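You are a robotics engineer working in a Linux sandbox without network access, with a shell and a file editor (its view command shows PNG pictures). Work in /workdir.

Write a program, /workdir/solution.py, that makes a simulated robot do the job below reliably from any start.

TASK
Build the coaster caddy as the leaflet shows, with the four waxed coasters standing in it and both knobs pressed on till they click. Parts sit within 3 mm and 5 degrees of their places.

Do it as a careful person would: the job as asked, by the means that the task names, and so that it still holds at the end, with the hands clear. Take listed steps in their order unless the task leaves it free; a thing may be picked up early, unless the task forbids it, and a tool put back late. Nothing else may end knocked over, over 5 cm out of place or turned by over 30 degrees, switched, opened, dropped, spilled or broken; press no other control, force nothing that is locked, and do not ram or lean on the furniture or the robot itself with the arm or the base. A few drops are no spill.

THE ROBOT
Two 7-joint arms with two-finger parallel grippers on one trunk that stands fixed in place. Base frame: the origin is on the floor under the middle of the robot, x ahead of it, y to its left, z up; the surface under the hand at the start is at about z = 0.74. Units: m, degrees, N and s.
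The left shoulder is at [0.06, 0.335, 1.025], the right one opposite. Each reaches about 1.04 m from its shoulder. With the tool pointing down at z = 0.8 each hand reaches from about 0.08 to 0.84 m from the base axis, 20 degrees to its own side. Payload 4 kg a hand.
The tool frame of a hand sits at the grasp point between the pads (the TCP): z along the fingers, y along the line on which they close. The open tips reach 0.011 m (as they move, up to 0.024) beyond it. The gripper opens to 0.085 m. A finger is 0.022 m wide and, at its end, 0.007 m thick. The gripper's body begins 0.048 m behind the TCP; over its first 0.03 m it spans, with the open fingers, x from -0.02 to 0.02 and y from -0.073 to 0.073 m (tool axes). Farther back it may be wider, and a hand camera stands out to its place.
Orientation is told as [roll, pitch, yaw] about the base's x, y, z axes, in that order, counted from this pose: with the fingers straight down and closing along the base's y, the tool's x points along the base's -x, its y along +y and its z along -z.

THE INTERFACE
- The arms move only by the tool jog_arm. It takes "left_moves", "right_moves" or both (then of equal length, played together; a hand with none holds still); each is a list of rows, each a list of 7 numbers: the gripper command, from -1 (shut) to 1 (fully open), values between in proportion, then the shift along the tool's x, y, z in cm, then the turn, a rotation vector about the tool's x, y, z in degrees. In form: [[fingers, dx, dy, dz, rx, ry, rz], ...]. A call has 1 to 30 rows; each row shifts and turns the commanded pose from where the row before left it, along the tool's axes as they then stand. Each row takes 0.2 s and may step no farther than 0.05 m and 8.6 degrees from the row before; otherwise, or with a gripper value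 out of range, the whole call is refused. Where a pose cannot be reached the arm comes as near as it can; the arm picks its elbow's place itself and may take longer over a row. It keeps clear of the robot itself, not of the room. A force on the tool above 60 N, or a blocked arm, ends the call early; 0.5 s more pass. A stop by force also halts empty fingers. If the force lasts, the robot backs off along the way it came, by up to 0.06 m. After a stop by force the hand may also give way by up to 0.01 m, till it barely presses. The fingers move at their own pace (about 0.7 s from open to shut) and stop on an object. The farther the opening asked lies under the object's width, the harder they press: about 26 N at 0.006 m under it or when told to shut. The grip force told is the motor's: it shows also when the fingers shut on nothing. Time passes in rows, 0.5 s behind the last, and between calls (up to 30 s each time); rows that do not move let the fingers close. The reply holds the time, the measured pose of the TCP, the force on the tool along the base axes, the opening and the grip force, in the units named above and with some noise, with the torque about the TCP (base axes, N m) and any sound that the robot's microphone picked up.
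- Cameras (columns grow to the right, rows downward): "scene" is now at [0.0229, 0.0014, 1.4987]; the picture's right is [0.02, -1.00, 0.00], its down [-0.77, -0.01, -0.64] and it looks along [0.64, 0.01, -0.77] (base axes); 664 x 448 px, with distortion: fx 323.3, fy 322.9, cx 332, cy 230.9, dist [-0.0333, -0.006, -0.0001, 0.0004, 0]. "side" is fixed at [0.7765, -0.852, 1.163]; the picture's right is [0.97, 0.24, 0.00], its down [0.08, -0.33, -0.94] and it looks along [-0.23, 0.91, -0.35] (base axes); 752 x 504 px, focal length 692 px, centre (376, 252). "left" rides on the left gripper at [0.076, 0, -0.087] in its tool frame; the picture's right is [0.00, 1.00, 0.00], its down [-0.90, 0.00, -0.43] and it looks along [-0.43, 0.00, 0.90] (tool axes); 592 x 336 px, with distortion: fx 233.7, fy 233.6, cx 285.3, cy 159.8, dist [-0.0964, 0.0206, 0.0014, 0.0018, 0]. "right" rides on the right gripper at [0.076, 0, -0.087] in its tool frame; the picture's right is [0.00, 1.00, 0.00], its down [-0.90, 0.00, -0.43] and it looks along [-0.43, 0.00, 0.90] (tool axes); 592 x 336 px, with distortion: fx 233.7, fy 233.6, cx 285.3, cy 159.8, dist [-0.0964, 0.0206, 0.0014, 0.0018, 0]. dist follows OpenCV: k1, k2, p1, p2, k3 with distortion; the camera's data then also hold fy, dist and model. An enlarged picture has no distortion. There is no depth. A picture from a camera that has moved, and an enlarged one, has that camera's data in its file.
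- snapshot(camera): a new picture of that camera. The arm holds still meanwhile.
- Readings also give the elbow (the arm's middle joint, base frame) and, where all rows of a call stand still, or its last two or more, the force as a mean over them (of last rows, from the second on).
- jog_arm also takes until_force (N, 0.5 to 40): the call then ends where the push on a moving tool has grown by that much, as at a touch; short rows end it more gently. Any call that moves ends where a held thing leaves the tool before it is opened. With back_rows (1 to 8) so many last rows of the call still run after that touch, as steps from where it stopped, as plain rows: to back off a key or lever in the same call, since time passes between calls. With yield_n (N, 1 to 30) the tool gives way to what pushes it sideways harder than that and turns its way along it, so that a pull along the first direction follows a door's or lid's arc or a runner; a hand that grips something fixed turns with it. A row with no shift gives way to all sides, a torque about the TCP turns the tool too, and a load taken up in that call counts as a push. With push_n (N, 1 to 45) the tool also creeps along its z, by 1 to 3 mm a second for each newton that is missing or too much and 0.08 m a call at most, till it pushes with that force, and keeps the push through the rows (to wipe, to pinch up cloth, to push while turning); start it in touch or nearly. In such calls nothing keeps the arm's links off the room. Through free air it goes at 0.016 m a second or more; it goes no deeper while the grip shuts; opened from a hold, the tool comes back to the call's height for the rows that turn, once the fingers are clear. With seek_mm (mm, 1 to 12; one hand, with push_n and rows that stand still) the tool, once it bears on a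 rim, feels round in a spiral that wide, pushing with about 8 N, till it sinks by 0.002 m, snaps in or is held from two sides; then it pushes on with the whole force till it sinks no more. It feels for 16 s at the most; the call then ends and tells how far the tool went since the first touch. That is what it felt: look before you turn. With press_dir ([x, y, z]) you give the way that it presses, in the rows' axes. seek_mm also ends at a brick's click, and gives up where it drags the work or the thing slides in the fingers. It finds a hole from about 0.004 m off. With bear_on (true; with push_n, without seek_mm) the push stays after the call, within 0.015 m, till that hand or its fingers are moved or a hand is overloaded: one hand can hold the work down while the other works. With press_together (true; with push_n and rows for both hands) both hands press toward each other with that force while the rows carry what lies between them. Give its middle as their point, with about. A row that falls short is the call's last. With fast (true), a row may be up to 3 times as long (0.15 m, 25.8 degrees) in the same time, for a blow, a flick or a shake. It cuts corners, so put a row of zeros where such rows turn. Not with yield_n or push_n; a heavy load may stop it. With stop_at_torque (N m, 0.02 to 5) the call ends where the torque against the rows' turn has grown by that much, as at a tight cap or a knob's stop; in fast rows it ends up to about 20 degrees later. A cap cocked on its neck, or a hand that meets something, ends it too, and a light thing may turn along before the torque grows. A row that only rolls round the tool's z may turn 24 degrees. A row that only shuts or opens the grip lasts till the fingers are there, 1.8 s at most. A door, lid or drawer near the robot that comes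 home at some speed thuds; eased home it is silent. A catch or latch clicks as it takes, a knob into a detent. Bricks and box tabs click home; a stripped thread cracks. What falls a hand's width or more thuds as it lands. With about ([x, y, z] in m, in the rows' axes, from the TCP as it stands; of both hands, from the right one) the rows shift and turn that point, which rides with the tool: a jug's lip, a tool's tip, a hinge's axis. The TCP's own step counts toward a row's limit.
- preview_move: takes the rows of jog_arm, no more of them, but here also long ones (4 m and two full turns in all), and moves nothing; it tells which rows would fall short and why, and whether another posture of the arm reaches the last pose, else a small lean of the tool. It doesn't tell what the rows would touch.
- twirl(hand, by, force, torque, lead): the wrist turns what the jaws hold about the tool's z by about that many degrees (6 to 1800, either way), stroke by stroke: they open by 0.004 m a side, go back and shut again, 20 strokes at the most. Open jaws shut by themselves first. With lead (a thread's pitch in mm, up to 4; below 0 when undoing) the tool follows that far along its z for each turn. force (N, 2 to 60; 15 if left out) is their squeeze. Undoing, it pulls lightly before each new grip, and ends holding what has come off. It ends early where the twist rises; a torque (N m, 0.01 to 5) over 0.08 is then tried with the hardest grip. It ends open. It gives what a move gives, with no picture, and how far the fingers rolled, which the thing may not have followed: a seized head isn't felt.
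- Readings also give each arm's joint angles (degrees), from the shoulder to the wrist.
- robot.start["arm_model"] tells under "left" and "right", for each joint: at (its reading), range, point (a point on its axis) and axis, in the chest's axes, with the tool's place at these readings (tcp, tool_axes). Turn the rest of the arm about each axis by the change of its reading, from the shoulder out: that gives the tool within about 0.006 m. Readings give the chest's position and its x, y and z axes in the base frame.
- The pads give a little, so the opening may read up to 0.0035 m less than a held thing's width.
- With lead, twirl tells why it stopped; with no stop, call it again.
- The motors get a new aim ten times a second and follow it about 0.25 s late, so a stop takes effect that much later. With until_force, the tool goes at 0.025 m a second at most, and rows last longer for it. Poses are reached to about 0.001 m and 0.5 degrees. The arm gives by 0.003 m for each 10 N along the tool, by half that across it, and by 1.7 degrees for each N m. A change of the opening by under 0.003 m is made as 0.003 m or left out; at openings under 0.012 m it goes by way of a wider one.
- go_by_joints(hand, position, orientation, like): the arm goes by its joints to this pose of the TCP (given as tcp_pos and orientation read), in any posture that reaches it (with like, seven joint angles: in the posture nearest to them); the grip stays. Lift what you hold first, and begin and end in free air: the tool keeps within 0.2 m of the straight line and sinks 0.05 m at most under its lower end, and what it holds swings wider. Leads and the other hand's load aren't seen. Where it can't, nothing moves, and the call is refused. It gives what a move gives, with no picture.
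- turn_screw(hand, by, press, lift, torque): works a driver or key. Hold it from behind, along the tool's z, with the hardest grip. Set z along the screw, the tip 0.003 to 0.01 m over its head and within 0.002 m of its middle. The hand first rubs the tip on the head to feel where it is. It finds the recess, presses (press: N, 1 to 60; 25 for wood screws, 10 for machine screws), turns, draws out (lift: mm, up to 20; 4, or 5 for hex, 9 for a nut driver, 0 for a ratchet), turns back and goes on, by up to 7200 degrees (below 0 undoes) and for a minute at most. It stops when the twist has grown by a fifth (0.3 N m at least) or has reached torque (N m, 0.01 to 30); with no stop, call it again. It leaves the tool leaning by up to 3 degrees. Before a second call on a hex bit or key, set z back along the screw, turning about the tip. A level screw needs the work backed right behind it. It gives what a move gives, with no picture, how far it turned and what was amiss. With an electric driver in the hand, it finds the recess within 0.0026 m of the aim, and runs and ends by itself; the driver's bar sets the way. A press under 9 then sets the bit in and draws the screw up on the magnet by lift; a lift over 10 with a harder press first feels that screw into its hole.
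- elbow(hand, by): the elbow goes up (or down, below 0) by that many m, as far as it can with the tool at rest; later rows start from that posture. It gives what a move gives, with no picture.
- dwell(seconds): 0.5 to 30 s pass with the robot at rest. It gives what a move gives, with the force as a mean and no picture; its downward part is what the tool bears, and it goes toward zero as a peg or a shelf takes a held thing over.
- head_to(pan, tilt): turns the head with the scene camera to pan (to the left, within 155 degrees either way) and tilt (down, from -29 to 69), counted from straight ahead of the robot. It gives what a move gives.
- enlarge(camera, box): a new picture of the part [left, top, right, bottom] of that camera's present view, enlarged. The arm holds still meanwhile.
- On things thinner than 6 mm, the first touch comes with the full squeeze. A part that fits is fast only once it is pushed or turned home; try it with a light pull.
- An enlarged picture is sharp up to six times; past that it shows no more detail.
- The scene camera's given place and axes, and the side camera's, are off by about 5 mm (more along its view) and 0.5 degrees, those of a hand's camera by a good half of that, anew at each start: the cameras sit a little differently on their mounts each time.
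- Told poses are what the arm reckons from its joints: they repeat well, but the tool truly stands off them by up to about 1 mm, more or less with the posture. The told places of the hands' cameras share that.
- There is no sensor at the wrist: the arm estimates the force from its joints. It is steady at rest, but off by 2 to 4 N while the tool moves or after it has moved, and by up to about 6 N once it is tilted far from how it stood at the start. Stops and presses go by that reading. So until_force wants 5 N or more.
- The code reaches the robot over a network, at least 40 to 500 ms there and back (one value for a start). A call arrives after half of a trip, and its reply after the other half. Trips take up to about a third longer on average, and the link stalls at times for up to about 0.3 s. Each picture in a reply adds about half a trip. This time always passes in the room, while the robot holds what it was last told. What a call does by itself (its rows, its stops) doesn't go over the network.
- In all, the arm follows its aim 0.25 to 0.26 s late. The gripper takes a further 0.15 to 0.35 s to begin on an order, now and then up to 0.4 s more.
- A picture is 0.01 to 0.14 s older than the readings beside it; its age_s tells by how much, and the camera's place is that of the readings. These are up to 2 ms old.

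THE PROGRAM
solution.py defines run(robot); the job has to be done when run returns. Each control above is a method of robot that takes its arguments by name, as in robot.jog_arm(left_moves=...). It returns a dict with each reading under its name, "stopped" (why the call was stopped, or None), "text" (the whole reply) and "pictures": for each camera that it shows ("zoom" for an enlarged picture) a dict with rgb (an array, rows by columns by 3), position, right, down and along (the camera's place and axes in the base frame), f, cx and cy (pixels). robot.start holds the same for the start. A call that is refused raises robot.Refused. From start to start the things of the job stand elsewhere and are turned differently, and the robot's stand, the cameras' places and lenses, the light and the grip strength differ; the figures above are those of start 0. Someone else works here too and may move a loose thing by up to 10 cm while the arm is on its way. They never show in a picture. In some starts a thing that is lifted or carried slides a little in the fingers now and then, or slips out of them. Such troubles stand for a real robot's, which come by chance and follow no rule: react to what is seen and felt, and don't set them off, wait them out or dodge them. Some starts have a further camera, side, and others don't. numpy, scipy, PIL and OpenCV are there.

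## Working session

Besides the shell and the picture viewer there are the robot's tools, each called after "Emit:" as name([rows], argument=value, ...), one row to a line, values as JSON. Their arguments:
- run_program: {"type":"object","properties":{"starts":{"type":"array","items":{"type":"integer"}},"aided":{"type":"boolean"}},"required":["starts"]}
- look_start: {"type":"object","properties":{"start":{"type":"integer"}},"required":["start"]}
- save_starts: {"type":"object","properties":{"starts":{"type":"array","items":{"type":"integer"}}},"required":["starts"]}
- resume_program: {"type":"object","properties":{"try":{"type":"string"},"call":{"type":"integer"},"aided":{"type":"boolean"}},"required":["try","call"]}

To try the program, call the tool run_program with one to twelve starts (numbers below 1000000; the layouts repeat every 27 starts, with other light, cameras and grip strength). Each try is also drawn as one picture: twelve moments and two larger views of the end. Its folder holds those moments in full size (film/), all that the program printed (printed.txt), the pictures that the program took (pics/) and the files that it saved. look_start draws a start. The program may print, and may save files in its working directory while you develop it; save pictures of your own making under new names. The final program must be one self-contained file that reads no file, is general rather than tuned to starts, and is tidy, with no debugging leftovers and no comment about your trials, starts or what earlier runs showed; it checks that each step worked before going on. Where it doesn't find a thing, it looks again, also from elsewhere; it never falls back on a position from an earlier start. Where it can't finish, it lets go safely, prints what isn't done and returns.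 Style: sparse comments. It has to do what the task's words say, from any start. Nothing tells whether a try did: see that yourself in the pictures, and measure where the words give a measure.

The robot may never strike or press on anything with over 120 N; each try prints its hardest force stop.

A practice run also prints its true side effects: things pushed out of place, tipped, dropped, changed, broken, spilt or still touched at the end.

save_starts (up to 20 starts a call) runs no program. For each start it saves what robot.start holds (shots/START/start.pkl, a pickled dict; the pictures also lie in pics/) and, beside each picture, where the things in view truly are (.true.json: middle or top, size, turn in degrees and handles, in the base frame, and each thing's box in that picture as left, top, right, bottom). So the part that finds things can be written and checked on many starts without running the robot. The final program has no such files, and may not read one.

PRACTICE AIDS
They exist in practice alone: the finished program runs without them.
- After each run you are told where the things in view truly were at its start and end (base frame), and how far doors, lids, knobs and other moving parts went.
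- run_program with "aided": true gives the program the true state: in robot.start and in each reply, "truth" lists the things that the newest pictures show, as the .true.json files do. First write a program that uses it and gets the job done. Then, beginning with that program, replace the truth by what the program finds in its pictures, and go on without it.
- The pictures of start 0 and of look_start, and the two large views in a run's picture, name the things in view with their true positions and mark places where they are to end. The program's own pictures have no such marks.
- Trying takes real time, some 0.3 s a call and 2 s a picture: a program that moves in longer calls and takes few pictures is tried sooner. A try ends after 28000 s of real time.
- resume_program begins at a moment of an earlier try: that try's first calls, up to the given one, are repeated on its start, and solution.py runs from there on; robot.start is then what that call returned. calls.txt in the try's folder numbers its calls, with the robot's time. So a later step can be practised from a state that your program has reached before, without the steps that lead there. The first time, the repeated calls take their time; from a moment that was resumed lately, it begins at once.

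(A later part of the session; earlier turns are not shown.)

```bash
cd /workdir && sed -n 341,680p dev/p5_job.py; cat dev/sum.py
```

```text
        way = [shifted(R, A[:3, 3] + s * (B - A)[:3, 3] * (1, 1, 0)) for R, s in zip(plan.arm.turns(A, B, shares, False), shares)]
        things, part, hand = self.bench.things(plan.part), plan.part.placed().moved(inverse(A)), hand_shape(plan.opening())
        least = clearance(part.moved(A), things, 0.004) - 0.001
        clear = all(clearance(part.moved(T), things, 0.004) > least and clearance(hand.moved(T), things, 0.004) > 0 for T in way)
        return way if clear and gap(A, B)[1] < 100 else None

    def free_spots(self, plan):
        """Places where the part could be set down and taken again, the handiest first; each with the tool's pose and way there."""
        arm, shape, bench, dragged = plan.arm, plan.part.kind.shape, self.bench, isinstance(plan.grip, Drag)
        A, G = (plan.take(), inverse(plan.grip.T)) if plan.G is None else (arm.aim, plan.G)
        down = shape.moved(plan.grip.down)
        down = shifted(plan.grip.down, -np.r_[down.middle()[:2], down.points()[:, 2].min()])
        turns = heading(inverse(bench.row)) + np.arange(-90, 91, 15) if dragged else range(0, 360, 30)
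        places = [bench.row @ pose((u * MM, v * MM, 0), yaw) @ down
                  for u, v, yaw in product(range(-480, 130, 30), range(-165, 100 if dragged else -90, 35), turns)]
        tools = [P @ inverse(G) for P in places]
        costs = [2 * arm.lifting_strain(T) ** 2 + gap(A, T)[0] * 2 + abs(arm.winding(T) - arm.winding(A)) / 300 for T in tools]
        things, tried, found = bench.things(plan.part) + bench.keep_off, [A], 0
        for cost, P, T in sorted(zip(costs, places, tools), key=lambda spot: spot[0]):
            if found == 6 or len(tried) == 30 or cost > 3.5:
                return
            placed = plan.load().moved(T)
            if (all(distance > 0.09 or angle > 25 for distance, angle in (gap(T, other) for other in tried))
                    and bench.off_bench(placed.points()).max() < -0.02 and clearance(placed, things) > 0.025
                    and bench.room(T, plan.opening(), plan.part) > 0.008 and (not dragged or self.drag_way(plan, T))):
                tried.append(T)
                if self.usable(plan.part, P):
                    found += 1
                    yield P, T, self.drag_way(plan, T) if dragged else self.carry_way(plan, A, T)[0]

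    def shift_plan(self, parts, grips=lambda part: part.kind.grips + part.kind.spare_grips):
        """A way to bring one of these parts to where it can be taken for fitting."""
        plans = [plan for part in parts for plan in self.roomy(self.takes(part, grips(part)))]
        for plan in sorted(plans, key=lambda plan: plan.cost)[:8]:
            for _, plan.put, way in self.free_spots(plan):
                if self.can_travel(plan.arm, drawn_back(plan.take(), 0.06), [plan.take()] + way + [plan.put]):
                    return plan
        return None

    def choose(self, kind):
        parts = self.bench.loose_ones(kind)
        strays, laid_out = [part for part in parts if part.stray], [part for part in parts if not part.stray]
        if kind.wood == "pale":  # from the open end of their holder
            laid_out = sorted(laid_out, key=lambda part: gap(part.T, self.bench.base)[0])[:1]
        planners = (self.seat_plan, self.roll_plan, self.shift_plan, partial(self.shift_plan, grips=Part.drags))
        for group, planner in product((strays, laid_out), planners):
            plan = planner(group)
            if plan:
                return plan
        self.forget((strays + laid_out)[0])
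        raise Trouble(f"the {kind.name} can't be reached")

    def forget(self, part):
        """Has a part looked for afresh."""
        self.bench.loose.remove(part)
        self.spot = part.middle()

    # -------- the steps

    def approach(self, kind):
        """Brings a hand over a part of this kind and looks at it; None if things aren't as planned."""
        plan = self.choose(kind)
        before, self.spot = plan.part.T, plan.part.middle()
        self.tried.append((plan.arm, plan.grip))
        self.travel(plan.arm, drawn_back(plan.take(), 0.06))
        if not self.bench.update(plan.arm.look(), plan.part):
            self.look_for_base()
        elif (plan.part in self.bench.loose and gap(before, plan.part.T)[0] < 0.03
              and self.bench.room(plan.take(), plan.opening(), plan.part) > 0.0):
            return plan
        return None

    def come_down(self, plan, T):
        arm = plan.arm
        arm.command = 2 * plan.opening() / OPEN - 1
        over = drawn_back(T, min(0.15, arm.T[2, 3] - T[2, 3]))
        self.move(arm, line(arm.aim, over, 0.01) + [over] * 3)
        self.move(arm, line(over, T, 0.005), until_force=10)

    def roll_up(self, plan):
        arm, part = plan.arm, plan.part
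        edge, (way, stood) = part.T @ plan.grip.edge, plan.grip.way(part.T)
        self.forget(part)
        self.come_down(plan, shifted(plan.take(), 0.003 * edge[:3, 1] + 0.005 * edge[:3, 2]))
        self.move(arm, line(arm.aim, shifted(plan.take(), 0.002 * edge[:3, 1]), 0.002))
        arm.follow(line(arm.aim, way[0], 0.001))
        arm.grip(plan.grip.width - 0.003)
        self.spot = (self.spot + apply(stood, part.kind.shape.middle())) / 2
        for piece in np.split(np.array(way), (6, 11, 16, 20, 21, 22, 23)):
            if not arm.stuck and norm(arm.force) < 30:
                arm.follow(list(piece))
        arm.grip(plan.grip.width + 0.008)
        self.move(arm, line(arm.aim, shifted(arm.aim, 0.04 * UP - 0.006 * arm.aim[:3, 2]), 0.005))

    def drag(self, plan):
        arm, way = plan.arm, self.drag_way(plan, plan.put)
        self.forget(plan.part)
        if way:
            self.come_down(plan, raised(way[0], 0.008))
            arm.follow(line(arm.aim, raised(way[0], -0.005), 0.0015), until_force=5)
            way = paced(way[:1] + way, 0.004)
            for piece in np.array_split(np.array(way), len(way) // 25 + 1):
                arm.follow([raised(T, arm.aim[2, 3] - T[2, 3]) for T in piece], push_n=6)
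            self.spot = arm.T[:3, 3] + TIP * arm.T[:3, 2]
            self.move(arm, line(arm.aim, raised(arm.aim, 0.04), 0.008))

    def take(self, plan):
        arm, part = plan.arm, plan.part
        self.forget(part)
        self.come_down(plan, plan.take())
        arm.grip(0.0)
        if not -0.004 < arm.width - plan.grip.width < 0.002:
            raise Trouble(f"the fingers didn't close on the {part.kind.name}")
        plan.G = inverse(arm.T) @ part.T @ plan.grip.rock
        plan.G, plan.width, self.holding = plan.squared(), arm.width, plan
        plan.watch = Watch(arm.look(), plan.load().moved(arm.T), self.bench.things())

    def seating(self, plan, height, offset=(0, 0)):
        """The tool pose that holds the part at this height over its seat."""
        goal = self.bench.base @ plan.seat @ shifted(plan.way_in(height), np.r_[offset, 0] * MM)
        T = goal @ inverse(plan.squared())
        return shifted(T, goal[:3, 3] - (T @ plan.G)[:3, 3])

    def standing(self, plan):
        """The held part's offset from its way in (mm) and its height over its seat."""
        at = apply(inverse(self.bench.base @ plan.seat), plan.held()[:3, 3]) - plan.part.kind.rest * UP
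        return (at - plan.way_in(at[2])[:3, 3])[:2] / MM, at[2]

    def carry(self, plan):
        """Brings the held part over its seat, with a look before the narrow stretch."""
        arm = plan.arm
        for leg in range(6):
            hover = self.seating(plan, plan.part.kind.hover)
            distance, angle = gap(arm.T, hover)
            if leg and distance < 0.008 and angle < 8:
                return
            way, roomy, _ = self.carry_way(plan, arm.aim, hover)
            self.move(arm, way[:roomy])
            if leg or len(way) - roomy < 4:
                self.move(arm, paced([arm.aim] + way[roomy:] + [hover], 0.005), until_force=9)
            self.sight(plan)
        raise Trouble(f"the {plan.part.kind.name} didn't get over its place")

    def feel_in(self, plan):
        """Lowers the held part; where it catches, tries likely places round about. True once it is home."""
        arm, kind = plan.arm, plan.part.kind
        gates = np.array(list(kind.gates)) * MM
        wanted = aimed = np.zeros(2)
        height, caught, gate, odds = kind.hover, np.inf, None, None
        for _ in range(22):
            last = max([-0.006, *gates[gates + 0.004 < height] + 0.0025])
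            steps = [height]
            while steps[-1] > last:
                near = any(-0.004 < steps[-1] - z < 0.005 for z in (*gates, 0.0, -0.004))
                steps.append(max(last, steps[-1] - (0.0012 if near else 0.004)))
            down = [self.seating(plan, z, aimed) for z in steps]
            lift = raised(arm.aim, max(0.0, down[0][2, 3] - arm.aim[2, 3]))
            stopped = arm.follow([lift] + line(lift, down[0], 0.002, 1) + down, until_force=7)
            self.check_hold()
            at, height = self.standing(plan)
            if height < -0.003 - kind.rest:  # it gives way in the fingers, or nothing is under it
                return False
            if height < (4 + kind.slide) * MM and (stopped or last < 0):
                return True
            if stopped or height > last + 0.002:
                nearest = min(kind.gates, key=lambda z: abs(z - height / MM))
                if nearest == gate and height < caught - 0.004:  # it gives way in the fingers
                    return False
                if height < caught - 0.0025:
                    caught, gate, odds = height, nearest, Odds(wanted, kind.gates[nearest])
                if height < caught + 0.002:
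                    odds.missed(at)
                wanted = odds.best()
                height += 0.0025
            aimed = wanted + np.clip(0.6 * (aimed - at), -1, 1)
        return False

    def insert(self, plan):
        for _ in range(3):
            self.carry(plan)
            if self.feel_in(plan):
                return
            offset, height = self.standing(plan)
            hover = plan.part.kind.hover
            self.move(plan.arm, [self.seating(plan, z, offset) for z in np.arange(min(height, hover - 0.004) + 0.004, hover + 0.002, 0.004)])
        raise Trouble(f"the {plan.part.kind.name} didn't go home")

    def press(self, arm):
        """Presses down harder and harder; True at a click."""
        for force in (12, 22, 30):
            if "snap" not in arm.reply["text"]:
                arm.follow(line(arm.aim, raised(arm.aim, -0.0004 * force), 0.001), until_force=force)
        return "snap" in arm.reply["text"]

    def reach_in(self, arm, T):
        """Brings the shut fingers down to T."""
        if norm(T[:2, 3] - arm.aim[:2, 3]) > 0.02:
            self.travel(arm, T, -1.0)
        arm.grip(0.0)
        self.move(arm, line(arm.aim, raised(T, arm.aim[2, 3] - T[2, 3]), 0.008) + line(raised(T, arm.aim[2, 3] - T[2, 3]), raised(T, 0.025), 0.012))
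        self.move(arm, line(arm.aim, T, 0.004), until_force=10)

    def press_from_above(self, plan):
        """Presses on a part's top with shut fingers; True if it is home."""
        arm, kind = plan.arm, plan.part.kind
        top = kind.shape.points()[:, 2].max() * UP
        touch = touching(self.goal(plan), apply(self.bench.base @ plan.seat, top), -UP)
        self.reach_in(arm, raised(touch, 0.008))
        arm.follow(line(arm.aim, raised(touch, -0.006), 0.0012), until_force=7)
        home = self.press(arm) if kind is KNOB else abs(arm.T[2, 3] - touch[2, 3]) < 0.0022
        self.move(arm, line(arm.aim, drawn_back(touch, 0.05), 0.008))
        return home

    def pushes(self, plan):
        """For each end of a rail, the tool's pose as it pushes the rail just past its seat; the handier end first."""
        found = []
        for end, lean in product((1, -1), (0, 12, 24, 36)):
            turned = pose(pitch=end * lean) @ tool((0, 0, 0), heading(plan.grip.T))
            T = self.bench.base @ plan.seat @ touching(turned, (end * 0.082, 0, 0.014), np.array([-end, 0, 0]))
            room = self.bench.room(T, 0.0, plan.part)
            found.append((plan.arm.lifting_strain(T) ** 2 + 3 * (1 - room / 0.012) ** 2 + abs(lean - 12) / 60, end, T))
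        best = sorted((min((f for f in found if f[1] == end), key=lambda f: f[0]) for end in (1, -1)), key=lambda f: f[0])
        return [(end, T) for cost, end, T in best if cost < 4 or cost == best[0][0]]

    def push_along(self, plan, pushes):
        """Pushes a rail that lies in its slots to and fro till it is home."""
        arm = plan.arm
        for end, T in (pushes * 3)[:3]:
            out = end * 0.011 * (self.bench.base @ plan.seat)[:3, 0]
            start = shifted(T, out + 0.011 * UP)
            self.reach_in(arm, start)
            arm.follow(line(arm.aim, T, 0.0012), until_force=9)
            self.move(arm, line(arm.aim, shifted(T, out), 0.004) + line(shifted(T, out), raised(start, 0.04), 0.01))
            if self.press_from_above(plan):
                return True
        return False

    def let_go(self, arm):
        self.holding = None
        arm.grip(arm.width + (0.005 if abs(arm.width - 0.015) < 0.002 else 0.012))
        self.move(arm, line(arm.aim, drawn_back(arm.aim, 0.07), 0.008))

    def put_down(self, plan):
        """Sets the held part on a free spot of the bench, or failing that on whatever is under it."""
        arm, part = plan.arm, plan.part
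        for P, T, way in self.free_spots(plan):
            if arm.can_follow(way + [T]):
                self.move(arm, way)
                arm.follow(line(arm.aim, raised(T, -0.012), 0.002), until_force=12 if plan.slid else 6)
                self.check_hold()
                part.T, part.rough, part.stray = settled(part.kind, P), False, True
                self.bench.loose.append(part)
                break
        else:
            height = apply(plan.held(), part.kind.shape.points())[:, 2].min() - TABLE
            arm.follow(line(arm.aim, raised(arm.aim, -height - 0.005), 0.003), until_force=6)
        self.let_go(arm)

    def sits_right(self, plan):
        """Whether the part shows in its seat; its cross edges tell the most about its height."""
        plan.arm.grip(0.05)
        picture, bench, shape = plan.arm.look(), self.bench, plan.part.kind.shape
        base_seen = bench.check_base(picture, shape.moved(bench.base @ plan.seat))
        whole = fit([picture], Guess(shape, bench.base @ plan.seat, spread(0.7, 0.7, 4, 2, 1, 0.5)), bench.things())
        across = Shape(shape.solids, [shape.marks[abs(shape.marks["along"][:, 1]) > 0.7]])
        ends = fit([picture], Guess(across, whole.T, spread(1, 0, 0.7, 0, 0.5, 0)), bench.things(), 0.002)
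        return base_seen and whole.change[2] < 0.0025 and min(whole.match, ends.match) > 0.53

    def fit_one(self, kind):
        plan = self.approach(kind)
        if not plan:
            return
        {Grip: self.take, Roll: self.roll_up, Drag: self.drag}[type(plan.grip)](plan)
        if plan.seat is None:
            return
        pushes = self.pushes(plan) if kind is RAIL else None
        plan.lead = pushes[0][0] if pushes else plan.lead
        self.insert(plan)
        clicked = kind is KNOB and self.press(plan.arm)
        self.let_go(plan.arm)
        plan.part.T = plan.seat
        if kind is RAIL:
            home = self.push_along(plan, pushes)
        else:
            home = (clicked if kind is KNOB else self.sits_right(plan)) or (kind is not COASTER and self.press_from_above(plan))
        if not home:
            raise Trouble(f"the {kind.name} doesn't sit right")
        self.bench.fitted.append(plan.part)
        self.spot, self.tried = None, []

    def free_hands(self):
        if self.holding:
            self.put_down(self.holding)
        for arm in self.arms:
            if arm.command < 0 and arm.width > 0.004 and arm.command < 2 * arm.width / OPEN - 1.2:
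                self.let_go(arm)

    def do_step(self, kind):
        trouble = Trouble(f"the {kind.name} couldn't be taken")
        for _ in range(len(kind.seats) + 14):
            try:
                self.free_hands()
                if self.bench.missing(kind) and (self.spot is not None or not self.bench.loose_ones(kind)):
                    self.look_for(kind)
                if self.bench.free_seats(kind):
                    self.fit_one(kind)
            except self.failures as failure:
                trouble = failure
            if not self.bench.free_seats(kind):
                return
        raise trouble

    def finish(self):
        for step in [self.free_hands] + [partial(self.park, arm) for arm in self.arms]:
            try:
                step()
            except self.failures as failure:
                print("The hands aren't clear:", failure)

    def build(self):
        self.survey()
        for kind in STEPS:
            self.do_step(kind)


def run(robot):
    job = Job(robot)
    try:
        job.build()
    except job.failures as failure:
        print(f"Stopped: {failure}. Not fitted:",
              ", ".join(f"{len(job.bench.free_seats(kind))} x {kind.name}" for kind in STEPS if job.bench.free_seats(kind)))
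    job.finish()
# sum.py RUNPREFIX: one line per part
import sys,glob,re
for d in sorted(glob.glob('/workdir/runs/%s*'%sys.argv[1]),key=lambda d:int(d.split('start')[1])):
    out=[];cur=None
    for l in open(d+'/log.txt'):
        if ' PLAN ' in l:
            m=re.search(r'PLAN (.*) (left|right) cost',l); cur=[m.group(1)[0].upper()+m.group(2)[0],0,'']; out.append(cur)
        elif cur is None: 
            if 'TROUBLE' in l: out.append(['!'+l.split('TROUBLE')[1].strip(),0,''])
            continue
        elif '   at [' in l: cur[1]+=1
        elif 'SLIDE' in l: cur[2]+='~'
        elif 'TROUBLE' in l: cur[2]+=' !'+l.split('TROUBLE')[1].strip()+'! '
        elif 'heard' in l and 'snap' in l: cur[2]+='*'
        last=l
    print(d.split('/')[-1],' '.join('%s%s%s'%(a,b or '',c) for a,b,c in out),'|',last.strip()[:12])
```

Emit:
run_program(starts=[19,23,57,14,25,40,68,69,70,71,72,73], aided=true)

```text
start 19: the program ran to its end; ended at 704 s after 356 calls; force stops 0; side effects: none; picture: runs/042_start19/film.png
truly, at the start (base frame, m): caddy base middle [0.65, 0.012, 0.75], turned -145.0 degrees; waxed coaster middle [0.45, 0.236, 0.792], turned 45.0 degrees; waxed coaster middle [0.482, 0.204, 0.792], turned 45.0 degrees; waxed coaster middle [0.515, 0.171, 0.792], turned 45.0 degrees; waxed coaster middle [0.547, 0.139, 0.792], turned 45.0 degrees; caddy end piece middle [0.783, -0.098, 0.83], turned -45.0 degrees; caddy rail middle [0.394, 0.052, 0.751], turned -59.0 degrees; caddy end piece middle [0.829, -0.143, 0.83], turned -45.0 degrees; caddy rail middle [0.443, 0.114, 0.751], turned -30.0 degrees; caddy handle bar middle [0.586, -0.137, 0.746], turned -27.0 degrees; caddy knob middle [0.843, -0.255, 0.751], turned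 95.0 degrees; caddy knob middle [0.711, -0.214, 0.751], turned -78.0 degrees; coaster caddy leaflet middle [0.815, 0.163, 0.873], turned -45.0 degrees
truly, at the end (base frame, m): caddy base middle [0.647, 0.021, 0.75], turned -145.0 degrees; waxed coaster middle [0.615, -0.001, 0.793], turned 125.0 degrees; waxed coaster middle [0.637, 0.013, 0.793], turned 125.0 degrees; waxed coaster middle [0.658, 0.028, 0.793], turned 125.0 degrees; waxed coaster middle [0.68, 0.043, 0.793], turned 125.0 degrees; caddy end piece middle [0.593, -0.017, 0.831], turned 35.0 degrees; caddy rail middle [0.616, 0.066, 0.787], turned 35.0 degrees; caddy end piece middle [0.701, 0.059, 0.831], turned 35.0 degrees; caddy rail middle [0.679, -0.024, 0.787], turned 35.0 degrees; caddy handle bar middle [0.647, 0.021, 0.898], turned 35.0 degrees; caddy knob middle [0.702, 0.059, 0.915], turned 131.0 degrees; caddy knob middle [0.593, -0.017, 0.915], turned -43.0 degrees

start 23: the program ran to its end; ended at 739 s after 356 calls; force stops 0; side effects: none; picture: runs/042_start23/film.png
truly, at the start (base frame, m): caddy base middle [0.461, -0.073, 0.75], turned -2.0 degrees; waxed coaster middle [0.485, 0.249, 0.792], turned 0.0 degrees; waxed coaster middle [0.485, 0.203, 0.792], turned 0.0 degrees; waxed coaster middle [0.485, 0.157, 0.792], turned 0.0 degrees; waxed coaster middle [0.485, 0.111, 0.792], turned 0.0 degrees; caddy end piece middle [0.485, -0.223, 0.83], turned -90.0 degrees; caddy rail middle [0.308, 0.095, 0.751], turned -77.0 degrees; caddy end piece middle [0.485, -0.287, 0.83], turned -90.0 degrees; caddy rail middle [0.382, 0.182, 0.751], turned -91.0 degrees; caddy handle bar middle [0.306, -0.089, 0.746], turned 76.0 degrees; caddy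 knob middle [0.492, -0.357, 0.751], turned 58.0 degrees; caddy knob middle [0.324, -0.263, 0.751], turned -114.0 degrees; red hose plug middle [0.445, -0.428, 0.747], turned -90.0 degrees; coaster caddy leaflet middle [0.701, -0.034, 0.873], turned -90.0 degrees; red hose plug middle [0.445, -0.482, 0.747], turned -90.0 degrees; red trainer hose middle [0.353, -0.493, 0.744]
truly, at the end (base frame, m): caddy base middle [0.461, -0.071, 0.75], turned -4.0 degrees; waxed coaster middle [0.5, -0.073, 0.793], turned -94.0 degrees; waxed coaster middle [0.474, -0.072, 0.793], turned -94.0 degrees; waxed coaster middle [0.448, -0.069, 0.793], turned -93.0 degrees; waxed coaster middle [0.422, -0.069, 0.793], turned -94.0 degrees; caddy end piece middle [0.396, -0.067, 0.831], turned 176.0 degrees; caddy rail middle [0.465, -0.016, 0.787], turned -3.0 degrees; caddy end piece middle [0.527, -0.075, 0.831], turned -4.0 degrees; caddy rail middle [0.458, -0.126, 0.787], turned 177.0 degrees; caddy handle bar middle [0.462, -0.071, 0.898], turned -4.0 degrees; caddy knob middle [0.527, -0.075, 0.915], turned 84.0 degrees; caddy knob middle [0.396, -0.067, 0.915], turned -77.0 degrees; green trainer hose middle [0.353, -0.605, 0.744]

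start 57: the program ran to its end; ended at 765 s after 367 calls; force stops 0; side effects: none; picture: runs/042_start57/film.png
truly, at the start (base frame, m): caddy base middle [0.526, -0.04, 0.75], turned -169.0 degrees; waxed coaster middle [0.535, 0.299, 0.792], turned 0.0 degrees; waxed coaster middle [0.535, 0.253, 0.792], turned 0.0 degrees; waxed coaster middle [0.535, 0.207, 0.792], turned 0.0 degrees; waxed coaster middle [0.535, 0.161, 0.792], turned 0.0 degrees; caddy end piece middle [0.535, -0.173, 0.83], turned -90.0 degrees; caddy rail middle [0.38, 0.212, 0.751], turned -82.0 degrees; caddy end piece middle [0.535, -0.237, 0.83], turned -90.0 degrees; caddy rail middle [0.436, 0.165, 0.751], turned -76.0 degrees; caddy handle bar middle [0.388, -0.1, 0.746], turned 91.0 degrees; caddy knob middle [0.43, -0.276, 0.751], turned 85.0 degrees; caddy knob middle [0.359, 0.073, 0.751], turned 94.0 degrees; red hose plug middle [0.495, -0.378, 0.747], turned -90.0 degrees; coaster caddy leaflet middle [0.744, -0.008, 0.873], turned -90.0 degrees; red hose plug middle [0.495, -0.432, 0.747], turned -90.0 degrees; red trainer hose middle [0.403, -0.443, 0.744]
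truly, at the end (base frame, m): caddy base middle [0.527, -0.034, 0.75], turned -167.0 degrees; waxed coaster middle [0.565, -0.026, 0.793], turned -78.0 degrees; waxed coaster middle [0.54, -0.032, 0.793], turned -77.0 degrees; waxed coaster middle [0.514, -0.037, 0.793], turned -77.0 degrees; waxed coaster middle [0.488, -0.043, 0.793], turned -77.0 degrees; caddy end piece middle [0.591, -0.019, 0.831], turned -167.0 degrees; caddy rail middle [0.514, 0.02, 0.787], turned -167.0 degrees; caddy end piece middle [0.463, -0.049, 0.831], turned 13.0 degrees; caddy rail middle [0.539, -0.088, 0.787], turned -167.0 degrees; caddy handle bar middle [0.527, -0.034, 0.898], turned 13.0 degrees; caddy knob middle [0.591, -0.019, 0.915], turned 95.0 degrees; caddy knob middle [0.463, -0.049, 0.915], turned 77.0 degrees

start 14: the program ran to its end; ended at 828 s after 368 calls; force stops 0; side effects: none; picture: runs/042_start14/film.png
truly, at the start (base frame, m): caddy base middle [0.627, -0.101, 0.75], turned -100.0 degrees; waxed coaster middle [0.635, 0.199, 0.792], turned 0.0 degrees; waxed coaster middle [0.635, 0.153, 0.792], turned 0.0 degrees; waxed coaster middle [0.635, 0.107, 0.792], turned 0.0 degrees; waxed coaster middle [0.635, 0.061, 0.792], turned 0.0 degrees; caddy end piece middle [0.635, -0.273, 0.83], turned -90.0 degrees; caddy rail middle [0.456, 0.126, 0.751], turned -85.0 degrees; caddy end piece middle [0.635, -0.337, 0.83], turned -90.0 degrees; caddy rail middle [0.535, 0.096, 0.751], turned -93.0 degrees; caddy handle bar middle [0.494, -0.154, 0.746], turned 100.0 degrees; caddy knob middle [0.749, -0.363, 0.751], turned -60.0 degrees; caddy knob middle [0.531, -0.272, 0.751], turned -50.0 degrees; red hose plug middle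 [0.595, -0.478, 0.747], turned -90.0 degrees; coaster caddy leaflet middle [0.845, -0.071, 0.873], turned -88.0 degrees; red hose plug middle [0.595, -0.532, 0.747], turned -90.0 degrees; red trainer hose middle [0.503, -0.543, 0.744]
truly, at the end (base frame, m): caddy base middle [0.621, -0.104, 0.75], turned -98.0 degrees; waxed coaster middle [0.614, -0.142, 0.793], turned -8.0 degrees; waxed coaster middle [0.619, -0.117, 0.793], turned -9.0 degrees; waxed coaster middle [0.623, -0.091, 0.793], turned -8.0 degrees; waxed coaster middle [0.627, -0.066, 0.793], turned -9.0 degrees; caddy end piece middle [0.631, -0.039, 0.831], turned -98.0 degrees; caddy rail middle [0.566, -0.096, 0.787], turned -99.0 degrees; caddy end piece middle [0.611, -0.17, 0.831], turned -98.0 degrees; caddy rail middle [0.675, -0.112, 0.787], turned -98.0 degrees; caddy handle bar middle [0.62, -0.104, 0.898], turned 81.0 degrees; caddy knob middle [0.631, -0.039, 0.915], turned -39.0 degrees; caddy knob middle [0.611, -0.17, 0.915], turned -24.0 degrees

start 25: the program ran to its end; ended at 670 s after 344 calls; force stops 0; side effects: none; picture: runs/042_start25/film.png
truly, at the start (base frame, m): caddy base middle [0.53, -0.133, 0.75], turned -84.0 degrees; waxed coaster middle [0.535, 0.199, 0.792], turned 0.0 degrees; waxed coaster middle [0.535, 0.153, 0.792], turned 0.0 degrees; waxed coaster middle [0.535, 0.107, 0.792], turned 0.0 degrees; waxed coaster middle [0.535, 0.061, 0.792], turned 0.0 degrees; caddy end piece middle [0.535, -0.273, 0.83], turned -90.0 degrees; caddy rail middle [0.365, 0.119, 0.751], turned -74.0 degrees; caddy end piece middle [0.535, -0.337, 0.83], turned -90.0 degrees; caddy rail middle [0.441, 0.136, 0.751], turned -93.0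 degrees; caddy handle bar middle [0.376, -0.068, 0.746], turned -82.0 degrees; caddy knob middle [0.427, -0.276, 0.751], turned -114.0 degrees; caddy knob middle [0.397, -0.214, 0.751], turned 57.0 degrees; coaster caddy leaflet middle [0.726, -0.051, 0.873], turned -92.0 degrees; red hose plug middle [0.495, -0.478, 0.747], turned -90.0 degrees; red hose plug middle [0.495, -0.532, 0.747], turned -90.0 degrees; red trainer hose middle [0.403, -0.543, 0.744]
truly, at the end (base frame, m): caddy base middle [0.511, -0.138, 0.75], turned -88.0 degrees; waxed coaster middle [0.512, -0.177, 0.793], turned 2.0 degrees; waxed coaster middle [0.511, -0.151, 0.793], turned 3.0 degrees; waxed coaster middle [0.511, -0.125, 0.793], turned 3.0 degrees; waxed coaster middle [0.51, -0.099, 0.793], turned 2.0 degrees; caddy end piece middle [0.508, -0.072, 0.831], turned -88.0 degrees; caddy rail middle [0.456, -0.14, 0.787], turned -87.0 degrees; caddy end piece middle [0.514, -0.204, 0.831], turned -88.0 degrees; caddy rail middle [0.566, -0.136, 0.787], turned -87.0 degrees; caddy handle bar middle [0.51, -0.138, 0.898], turned -87.0 degrees; caddy knob middle [0.514, -0.205, 0.915], turned -105.0 degrees; caddy knob middle [0.508, -0.072, 0.915], turned 57.0 degrees; green trainer hose middle [0.403, -0.655, 0.744]

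start 40: the program ran to its end; ended at 571 s after 296 calls; force stops 0; side effects: none; picture: runs/042_start40/film.png
truly, at the start (base frame, m): caddy base middle [0.449, -0.134, 0.75], turned -100.0 degrees; waxed coaster middle [0.435, 0.199, 0.792], turned 0.0 degrees; waxed coaster middle [0.435, 0.153, 0.792], turned 0.0 degrees; waxed coaster middle [0.435, 0.107, 0.792], turned 0.0 degrees; waxed coaster middle [0.435, 0.061, 0.792], turned 0.0 degrees; caddy end piece middle [0.435, -0.273, 0.83], turned -90.0 degrees; caddy rail middle [0.271, 0.123, 0.751], turned -65.0 degrees; caddy end piece middle [0.435, -0.337, 0.83], turned -90.0 degrees; caddy rail middle [0.34, 0.06, 0.751], turned -89.0 degrees; caddy handle bar middle [0.29, -0.096, 0.746], turned -90.0 degrees; caddy knob middle [0.304, -0.23, 0.751], turned 146.0 degrees; caddy knob middle [0.234, -0.079, 0.751], turned -170.0 degrees; coaster caddy leaflet middle [0.646, -0.056, 0.873], turned -89.0 degrees; red hose plug middle [0.395, -0.478, 0.747], turned -90.0 degrees; red hose plug middle [0.395, -0.532, 0.747], turned -90.0 degrees; red trainer hose middle [0.303, -0.543, 0.744]
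truly, at the end (base frame, m): caddy base middle [0.451, -0.137, 0.75], turned -101.0 degrees; waxed coaster middle [0.443, -0.175, 0.793], turned -10.0 degrees; waxed coaster middle [0.449, -0.15, 0.793], turned -10.0 degrees; waxed coaster middle [0.453, -0.124, 0.793], turned -11.0 degrees; waxed coaster middle [0.457, -0.098, 0.793], turned -11.0 degrees; caddy end piece middle [0.463, -0.072, 0.831], turned -101.0 degrees; caddy rail middle [0.397, -0.127, 0.787], turned -101.0 degrees; caddy end piece middle [0.439, -0.201, 0.831], turned -101.0 degrees; caddy rail middle [0.505, -0.147, 0.787], turned -101.0 degrees; caddy handle bar middle [0.451, -0.136, 0.898], turned -101.0 degrees; caddy knob middle [0.439, -0.201, 0.915], turned 132.0 degrees; caddy knob middle [0.463, -0.072, 0.915], turned -179.0 degrees; green trainer hose middle [0.303, -0.655, 0.744]; red trainer hose middle [0.303, -0.543, 0.744]; green hose plug middle [0.395, -0.644, 0.747], turned -90.0 degrees

start 68: the program ran to its end; ended at 748 s after 350 calls; force stops 0; side effects: none; picture: runs/042_start68/film.png
truly, at the start (base frame, m): caddy base middle [0.627, -0.101, 0.75], turned -100.0 degrees; waxed coaster middle [0.635, 0.199, 0.792], turned 0.0 degrees; waxed coaster middle [0.635, 0.153, 0.792], turned 0.0 degrees; waxed coaster middle [0.635, 0.107, 0.792], turned 0.0 degrees; waxed coaster middle [0.635, 0.061, 0.792], turned 0.0 degrees; caddy end piece middle [0.635, -0.273, 0.83], turned -90.0 degrees; caddy rail middle [0.456, 0.126, 0.751], turned -85.0 degrees; caddy end piece middle [0.635, -0.337, 0.83], turned -90.0 degrees; caddy rail middle [0.535, 0.096, 0.751], turned -93.0 degrees; caddy handle bar middle [0.494, -0.154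, 0.746], turned 100.0 degrees; caddy knob middle [0.749, -0.363, 0.751], turned -60.0 degrees; caddy knob middle [0.531, -0.272, 0.751], turned -50.0 degrees; red hose plug middle [0.595, -0.478, 0.747], turned -90.0 degrees; red trainer hose middle [0.503, -0.543, 0.744]; red hose plug middle [0.595, -0.532, 0.747], turned -90.0 degrees; green hose plug middle [0.595, -0.59, 0.747], turned -90.0 degrees
truly, at the end (base frame, m): caddy base middle [0.622, -0.1, 0.75], turned -99.0 degrees; waxed coaster middle [0.615, -0.138, 0.793], turned -9.0 degrees; waxed coaster middle [0.62, -0.113, 0.793], turned -9.0 degrees; waxed coaster middle [0.624, -0.087, 0.793], turned -10.0 degrees; waxed coaster middle [0.629, -0.061, 0.793], turned -9.0 degrees; caddy end piece middle [0.632, -0.034, 0.831], turned -99.0 degrees; caddy rail middle [0.567, -0.09, 0.787], turned -99.0 degrees; caddy end piece middle [0.611, -0.165, 0.831], turned -99.0 degrees; caddy rail middle [0.676, -0.108, 0.787], turned -99.0 degrees; caddy handle bar middle [0.621, -0.099, 0.898], turned 81.0 degrees; caddy knob middle [0.632, -0.034, 0.915], turned -9.0 degrees; caddy knob middle [0.611, -0.165, 0.915], turned -29.0 degrees

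start 69: the program ran to its end; ended at 683 s after 359 calls; force stops 0; side effects: none; picture: runs/042_start69/film.png
truly, at the start (base frame, m): caddy base middle [0.435, -0.215, 0.75], turned 6.0 degrees; waxed coaster middle [0.435, 0.099, 0.792], turned 0.0 degrees; waxed coaster middle [0.435, 0.053, 0.792], turned 0.0 degrees; waxed coaster middle [0.435, 0.007, 0.792], turned 0.0 degrees; waxed coaster middle [0.435, -0.039, 0.792], turned 0.0 degrees; caddy end piece middle [0.435, -0.373, 0.83], turned -90.0 degrees; caddy rail middle [0.259, 0.021, 0.751], turned -78.0 degrees; caddy end piece middle [0.435, -0.437, 0.83], turned -90.0 degrees; caddy rail middle [0.323, 0.039, 0.751], turned -104.0 degrees; caddy handle bar middle [0.294, -0.338, 0.746], turned -81.0 degrees; caddy knob middle [0.446, -0.49, 0.751], turned 148.0 degrees; caddy knob middle [0.251, -0.494, 0.751], turned 120.0 degrees; red hose plug middle [0.395, -0.578, 0.747], turned -90.0 degrees; red hose plug middle [0.395, -0.632, 0.747], turned -90.0 degrees; coaster caddy leaflet middle [0.643, -0.189, 0.873], turned -89.0 degrees; red trainer hose middle [0.303, -0.643, 0.744]
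truly, at the end (base frame, m): caddy base middle [0.438, -0.226, 0.75], turned 5.0 degrees; waxed coaster middle [0.399, -0.229, 0.793], turned -84.0 degrees; waxed coaster middle [0.425, -0.227, 0.793], turned -86.0 degrees; waxed coaster middle [0.451, -0.224, 0.793], turned -85.0 degrees; waxed coaster middle [0.477, -0.222, 0.793], turned -85.0 degrees; caddy end piece middle [0.504, -0.22, 0.831], turned 5.0 degrees; caddy rail middle [0.433, -0.171, 0.787], turned -175.0 degrees; caddy end piece middle [0.372, -0.232, 0.831], turned 5.0 degrees; caddy rail middle [0.442, -0.281, 0.787], turned -175.0 degrees; caddy handle bar middle [0.437, -0.226, 0.898], turned 5.0 degrees; caddy knob middle [0.504, -0.22, 0.915], turned -177.0 degrees; caddy knob middle [0.372, -0.231, 0.915], turned 155.0 degrees; green trainer hose middle [0.303, -0.755, 0.744]; red trainer hose middle [0.303, -0.643, 0.744]; green hose plug middle [0.395, -0.744, 0.747], turned -90.0 degrees; green hose plug middle [0.395, -0.69, 0.747], turned -90.0 degrees

start 70: the program ran to its end; ended at 720 s after 336 calls; force stops 0; side effects: none; picture: runs/042_start70/film.png
truly, at the start (base frame, m): caddy base middle [0.447, -0.208, 0.75], turned -97.0 degrees; waxed coaster middle [0.485, 0.149, 0.792], turned 0.0 degrees; waxed coaster middle [0.485, 0.103, 0.792], turned 0.0 degrees; waxed coaster middle [0.485, 0.057, 0.792], turned 0.0 degrees; waxed coaster middle [0.485, 0.011, 0.792], turned 0.0 degrees; caddy end piece middle [0.485, -0.323, 0.83], turned -90.0 degrees; caddy rail middle [0.291, -0.089, 0.751], turned 96.0 degrees; caddy end piece middle [0.485, -0.387, 0.83], turned -90.0 degrees; caddy rail middle [0.376, 0.075, 0.751], turned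 -73.0 degrees; caddy handle bar middle [0.34, -0.15, 0.746], turned -90.0 degrees; caddy knob middle [0.299, -0.37, 0.751], turned 160.0 degrees; caddy knob middle [0.348, -0.355, 0.751], turned -164.0 degrees; red hose plug middle [0.445, -0.528, 0.747], turned -90.0 degrees; coaster caddy leaflet middle [0.679, -0.168, 0.873], turned -92.0 degrees; red hose plug middle [0.445, -0.582, 0.747], turned -90.0 degrees; red trainer hose middle [0.353, -0.593, 0.744]
truly, at the end (base frame, m): caddy base middle [0.443, -0.208, 0.75], turned -97.0 degrees; waxed coaster middle [0.439, -0.246, 0.793], turned -6.0 degrees; waxed coaster middle [0.441, -0.221, 0.793], turned -7.0 degrees; waxed coaster middle [0.445, -0.195, 0.793], turned -6.0 degrees; waxed coaster middle [0.448, -0.169, 0.793], turned -7.0 degrees; caddy end piece middle [0.451, -0.143, 0.831], turned -97.0 degrees; caddy rail middle [0.389, -0.202, 0.787], turned 83.0 degrees; caddy end piece middle [0.436, -0.273, 0.831], turned -97.0 degrees; caddy rail middle [0.499, -0.214, 0.787], turned -97.0 degrees; caddy handle bar middle [0.444, -0.208, 0.898], turned -96.0 degrees; caddy knob middle [0.451, -0.143, 0.915], turned 126.0 degrees; caddy knob middle [0.436, -0.273, 0.915], turned -141.0 degrees; green trainer hose middle [0.353, -0.705, 0.744]; red trainer hose middle [0.353, -0.593, 0.744]

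start 71: the program ran to its end; ended at 589 s after 310 calls; force stops 0; side effects: none; picture: runs/042_start71/film.png
truly, at the start (base frame, m): caddy base middle [0.595, 0.102, 0.75], turned -48.0 degrees; waxed coaster middle [0.379, 0.307, 0.792], turned 45.0 degrees; waxed coaster middle [0.412, 0.274, 0.792], turned 45.0 degrees; waxed coaster middle [0.444, 0.242, 0.792], turned 45.0 degrees; waxed coaster middle [0.477, 0.209, 0.792], turned 45.0 degrees; caddy end piece middle [0.713, -0.027, 0.83], turned -45.0 degrees; caddy rail middle [0.351, 0.1, 0.751], turned 128.0 degrees; caddy end piece middle [0.758, -0.072, 0.83], turned -45.0 degrees; caddy rail middle [0.553, -0.043, 0.751], turned -56.0 degrees; caddy handle bar middle [0.702, -0.169, 0.746], turned 142.0 degrees; caddy knob middle [0.693, -0.231, 0.751], turned 40.0 degrees; caddy knob middle [0.852, -0.021, 0.751], turned -123.0 degrees; coaster caddy leaflet middle [0.74, 0.24, 0.873], turned -46.0 degrees
truly, at the end (base frame, m): caddy base middle [0.591, 0.095, 0.75], turned -48.0 degrees; waxed coaster middle [0.617, 0.067, 0.793], turned 42.0 degrees; waxed coaster middle [0.599, 0.085, 0.793], turned 42.0 degrees; waxed coaster middle [0.583, 0.105, 0.793], turned 42.0 degrees; waxed coaster middle [0.565, 0.124, 0.793], turned 41.0 degrees; caddy end piece middle [0.547, 0.144, 0.831], turned -48.0 degrees; caddy rail middle [0.55, 0.058, 0.787], turned 132.0 degrees; caddy end piece middle [0.634, 0.046, 0.831], turned -48.0 degrees; caddy rail middle [0.631, 0.132, 0.787], turned -48.0 degrees; caddy handle bar middle [0.591, 0.094, 0.898], turned 132.0 degrees; caddy knob middle [0.634, 0.046, 0.915], turned 87.0 degrees; caddy knob middle [0.547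, 0.144, 0.915], turned -143.0 degrees

start 72: the program ran to its end; ended at 566 s after 296 calls; force stops 0; side effects: none; picture: runs/042_start72/film.png
truly, at the start (base frame, m): caddy base middle [0.453, -0.138, 0.75], turned -95.0 degrees; waxed coaster middle [0.435, 0.199, 0.792], turned 0.0 degrees; waxed coaster middle [0.435, 0.153, 0.792], turned 0.0 degrees; waxed coaster middle [0.435, 0.107, 0.792], turned 0.0 degrees; waxed coaster middle [0.435, 0.061, 0.792], turned 0.0 degrees; caddy end piece middle [0.435, -0.273, 0.83], turned -90.0 degrees; caddy rail middle [0.26, 0.117, 0.751], turned -96.0 degrees; caddy end piece middle [0.435, -0.337, 0.83], turned -90.0 degrees; caddy rail middle [0.326, 0.063, 0.751], turned -106.0 degrees; caddy handle bar middle [0.299, -0.123, 0.746], turned 97.0 degrees; caddy knob middle [0.305, -0.301, 0.751], turned 71.0 degrees; caddy knob middle [0.556, -0.332, 0.751], turned 2.0 degrees; coaster caddy leaflet middle [0.65, -0.045, 0.873], turned -90.0 degrees; red hose plug middle [0.395, -0.478, 0.747], turned -90.0 degrees; red hose plug middle [0.395, -0.532, 0.747], turned -90.0 degrees
truly, at the end (base frame, m): caddy base middle [0.453, -0.14, 0.75], turned -97.0 degrees; waxed coaster middle [0.449, -0.178, 0.793], turned -6.0 degrees; waxed coaster middle [0.451, -0.153, 0.793], turned -6.0 degrees; waxed coaster middle [0.455, -0.127, 0.793], turned -7.0 degrees; waxed coaster middle [0.457, -0.101, 0.793], turned -7.0 degrees; caddy end piece middle [0.46, -0.075, 0.831], turned -96.0 degrees; caddy rail middle [0.398, -0.134, 0.787], turned -96.0 degrees; caddy end piece middle [0.446, -0.205, 0.831], turned -96.0 degrees; caddy rail middle [0.508, -0.146, 0.787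], turned -96.0 degrees; caddy handle bar middle [0.453, -0.14, 0.898], turned 84.0 degrees; caddy knob middle [0.46, -0.075, 0.915], turned 96.0 degrees; caddy knob middle [0.446, -0.205, 0.915], turned 26.0 degrees; green trainer hose middle [0.303, -0.655, 0.744]; red trainer hose middle [0.303, -0.543, 0.744]; green hose plug middle [0.395, -0.644, 0.747], turned -90.0 degrees

start 73: the program ran to its end; ended at 748 s after 407 calls; force stops 0; side effects: none; picture: runs/042_start73/film.png
truly, at the start (base frame, m): caddy base middle [0.65, 0.012, 0.75], turned -145.0 degrees; waxed coaster middle [0.45, 0.236, 0.792], turned 45.0 degrees; waxed coaster middle [0.482, 0.204, 0.792], turned 45.0 degrees; waxed coaster middle [0.515, 0.171, 0.792], turned 45.0 degrees; waxed coaster middle [0.547, 0.139, 0.792], turned 45.0 degrees; caddy end piece middle [0.783, -0.098, 0.83], turned -45.0 degrees; caddy rail middle [0.394, 0.052, 0.751], turned -59.0 degrees; caddy end piece middle [0.829, -0.143, 0.83], turned -45.0 degrees; caddy rail middle [0.443, 0.114, 0.751], turned -30.0 degrees; caddy handle bar middle [0.586, -0.137, 0.746], turned -27.0 degrees; caddy knob middle [0.843, -0.255, 0.751], turned 95.0 degrees; caddy knob middle [0.711, -0.214, 0.751], turned -78.0 degrees
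truly, at the end (base frame, m): caddy base middle [0.65, 0.012, 0.75], turned -145.0 degrees; waxed coaster middle [0.45, 0.236, 0.792], turned 45.0 degrees; waxed coaster middle [0.482, 0.204, 0.792], turned 45.0 degrees; waxed coaster middle [0.515, 0.171, 0.792], turned 45.0 degrees; waxed coaster middle [0.547, 0.139, 0.792], turned 45.0 degrees; caddy end piece middle [0.596, -0.026, 0.831], turned 34.0 degrees; caddy rail middle [0.394, 0.052, 0.751], turned -59.0 degrees; caddy end piece middle [0.829, -0.143, 0.83], turned -45.0 degrees; caddy rail middle [0.443, 0.114, 0.751], turned -30.0 degrees; caddy handle bar middle [0.586, -0.137, 0.746], turned -27.0 degrees; caddy knob middle [0.843, -0.255, 0.751], turned 95.0 degrees; caddy knob middle [0.711, -0.214, 0.751], turned -78.0 degrees
Stopped: the end piece can't be reached. Not fitted: 1 x end piece, 2 x rail, 4 x coaster, 1 x handle bar, 2 x knob
```

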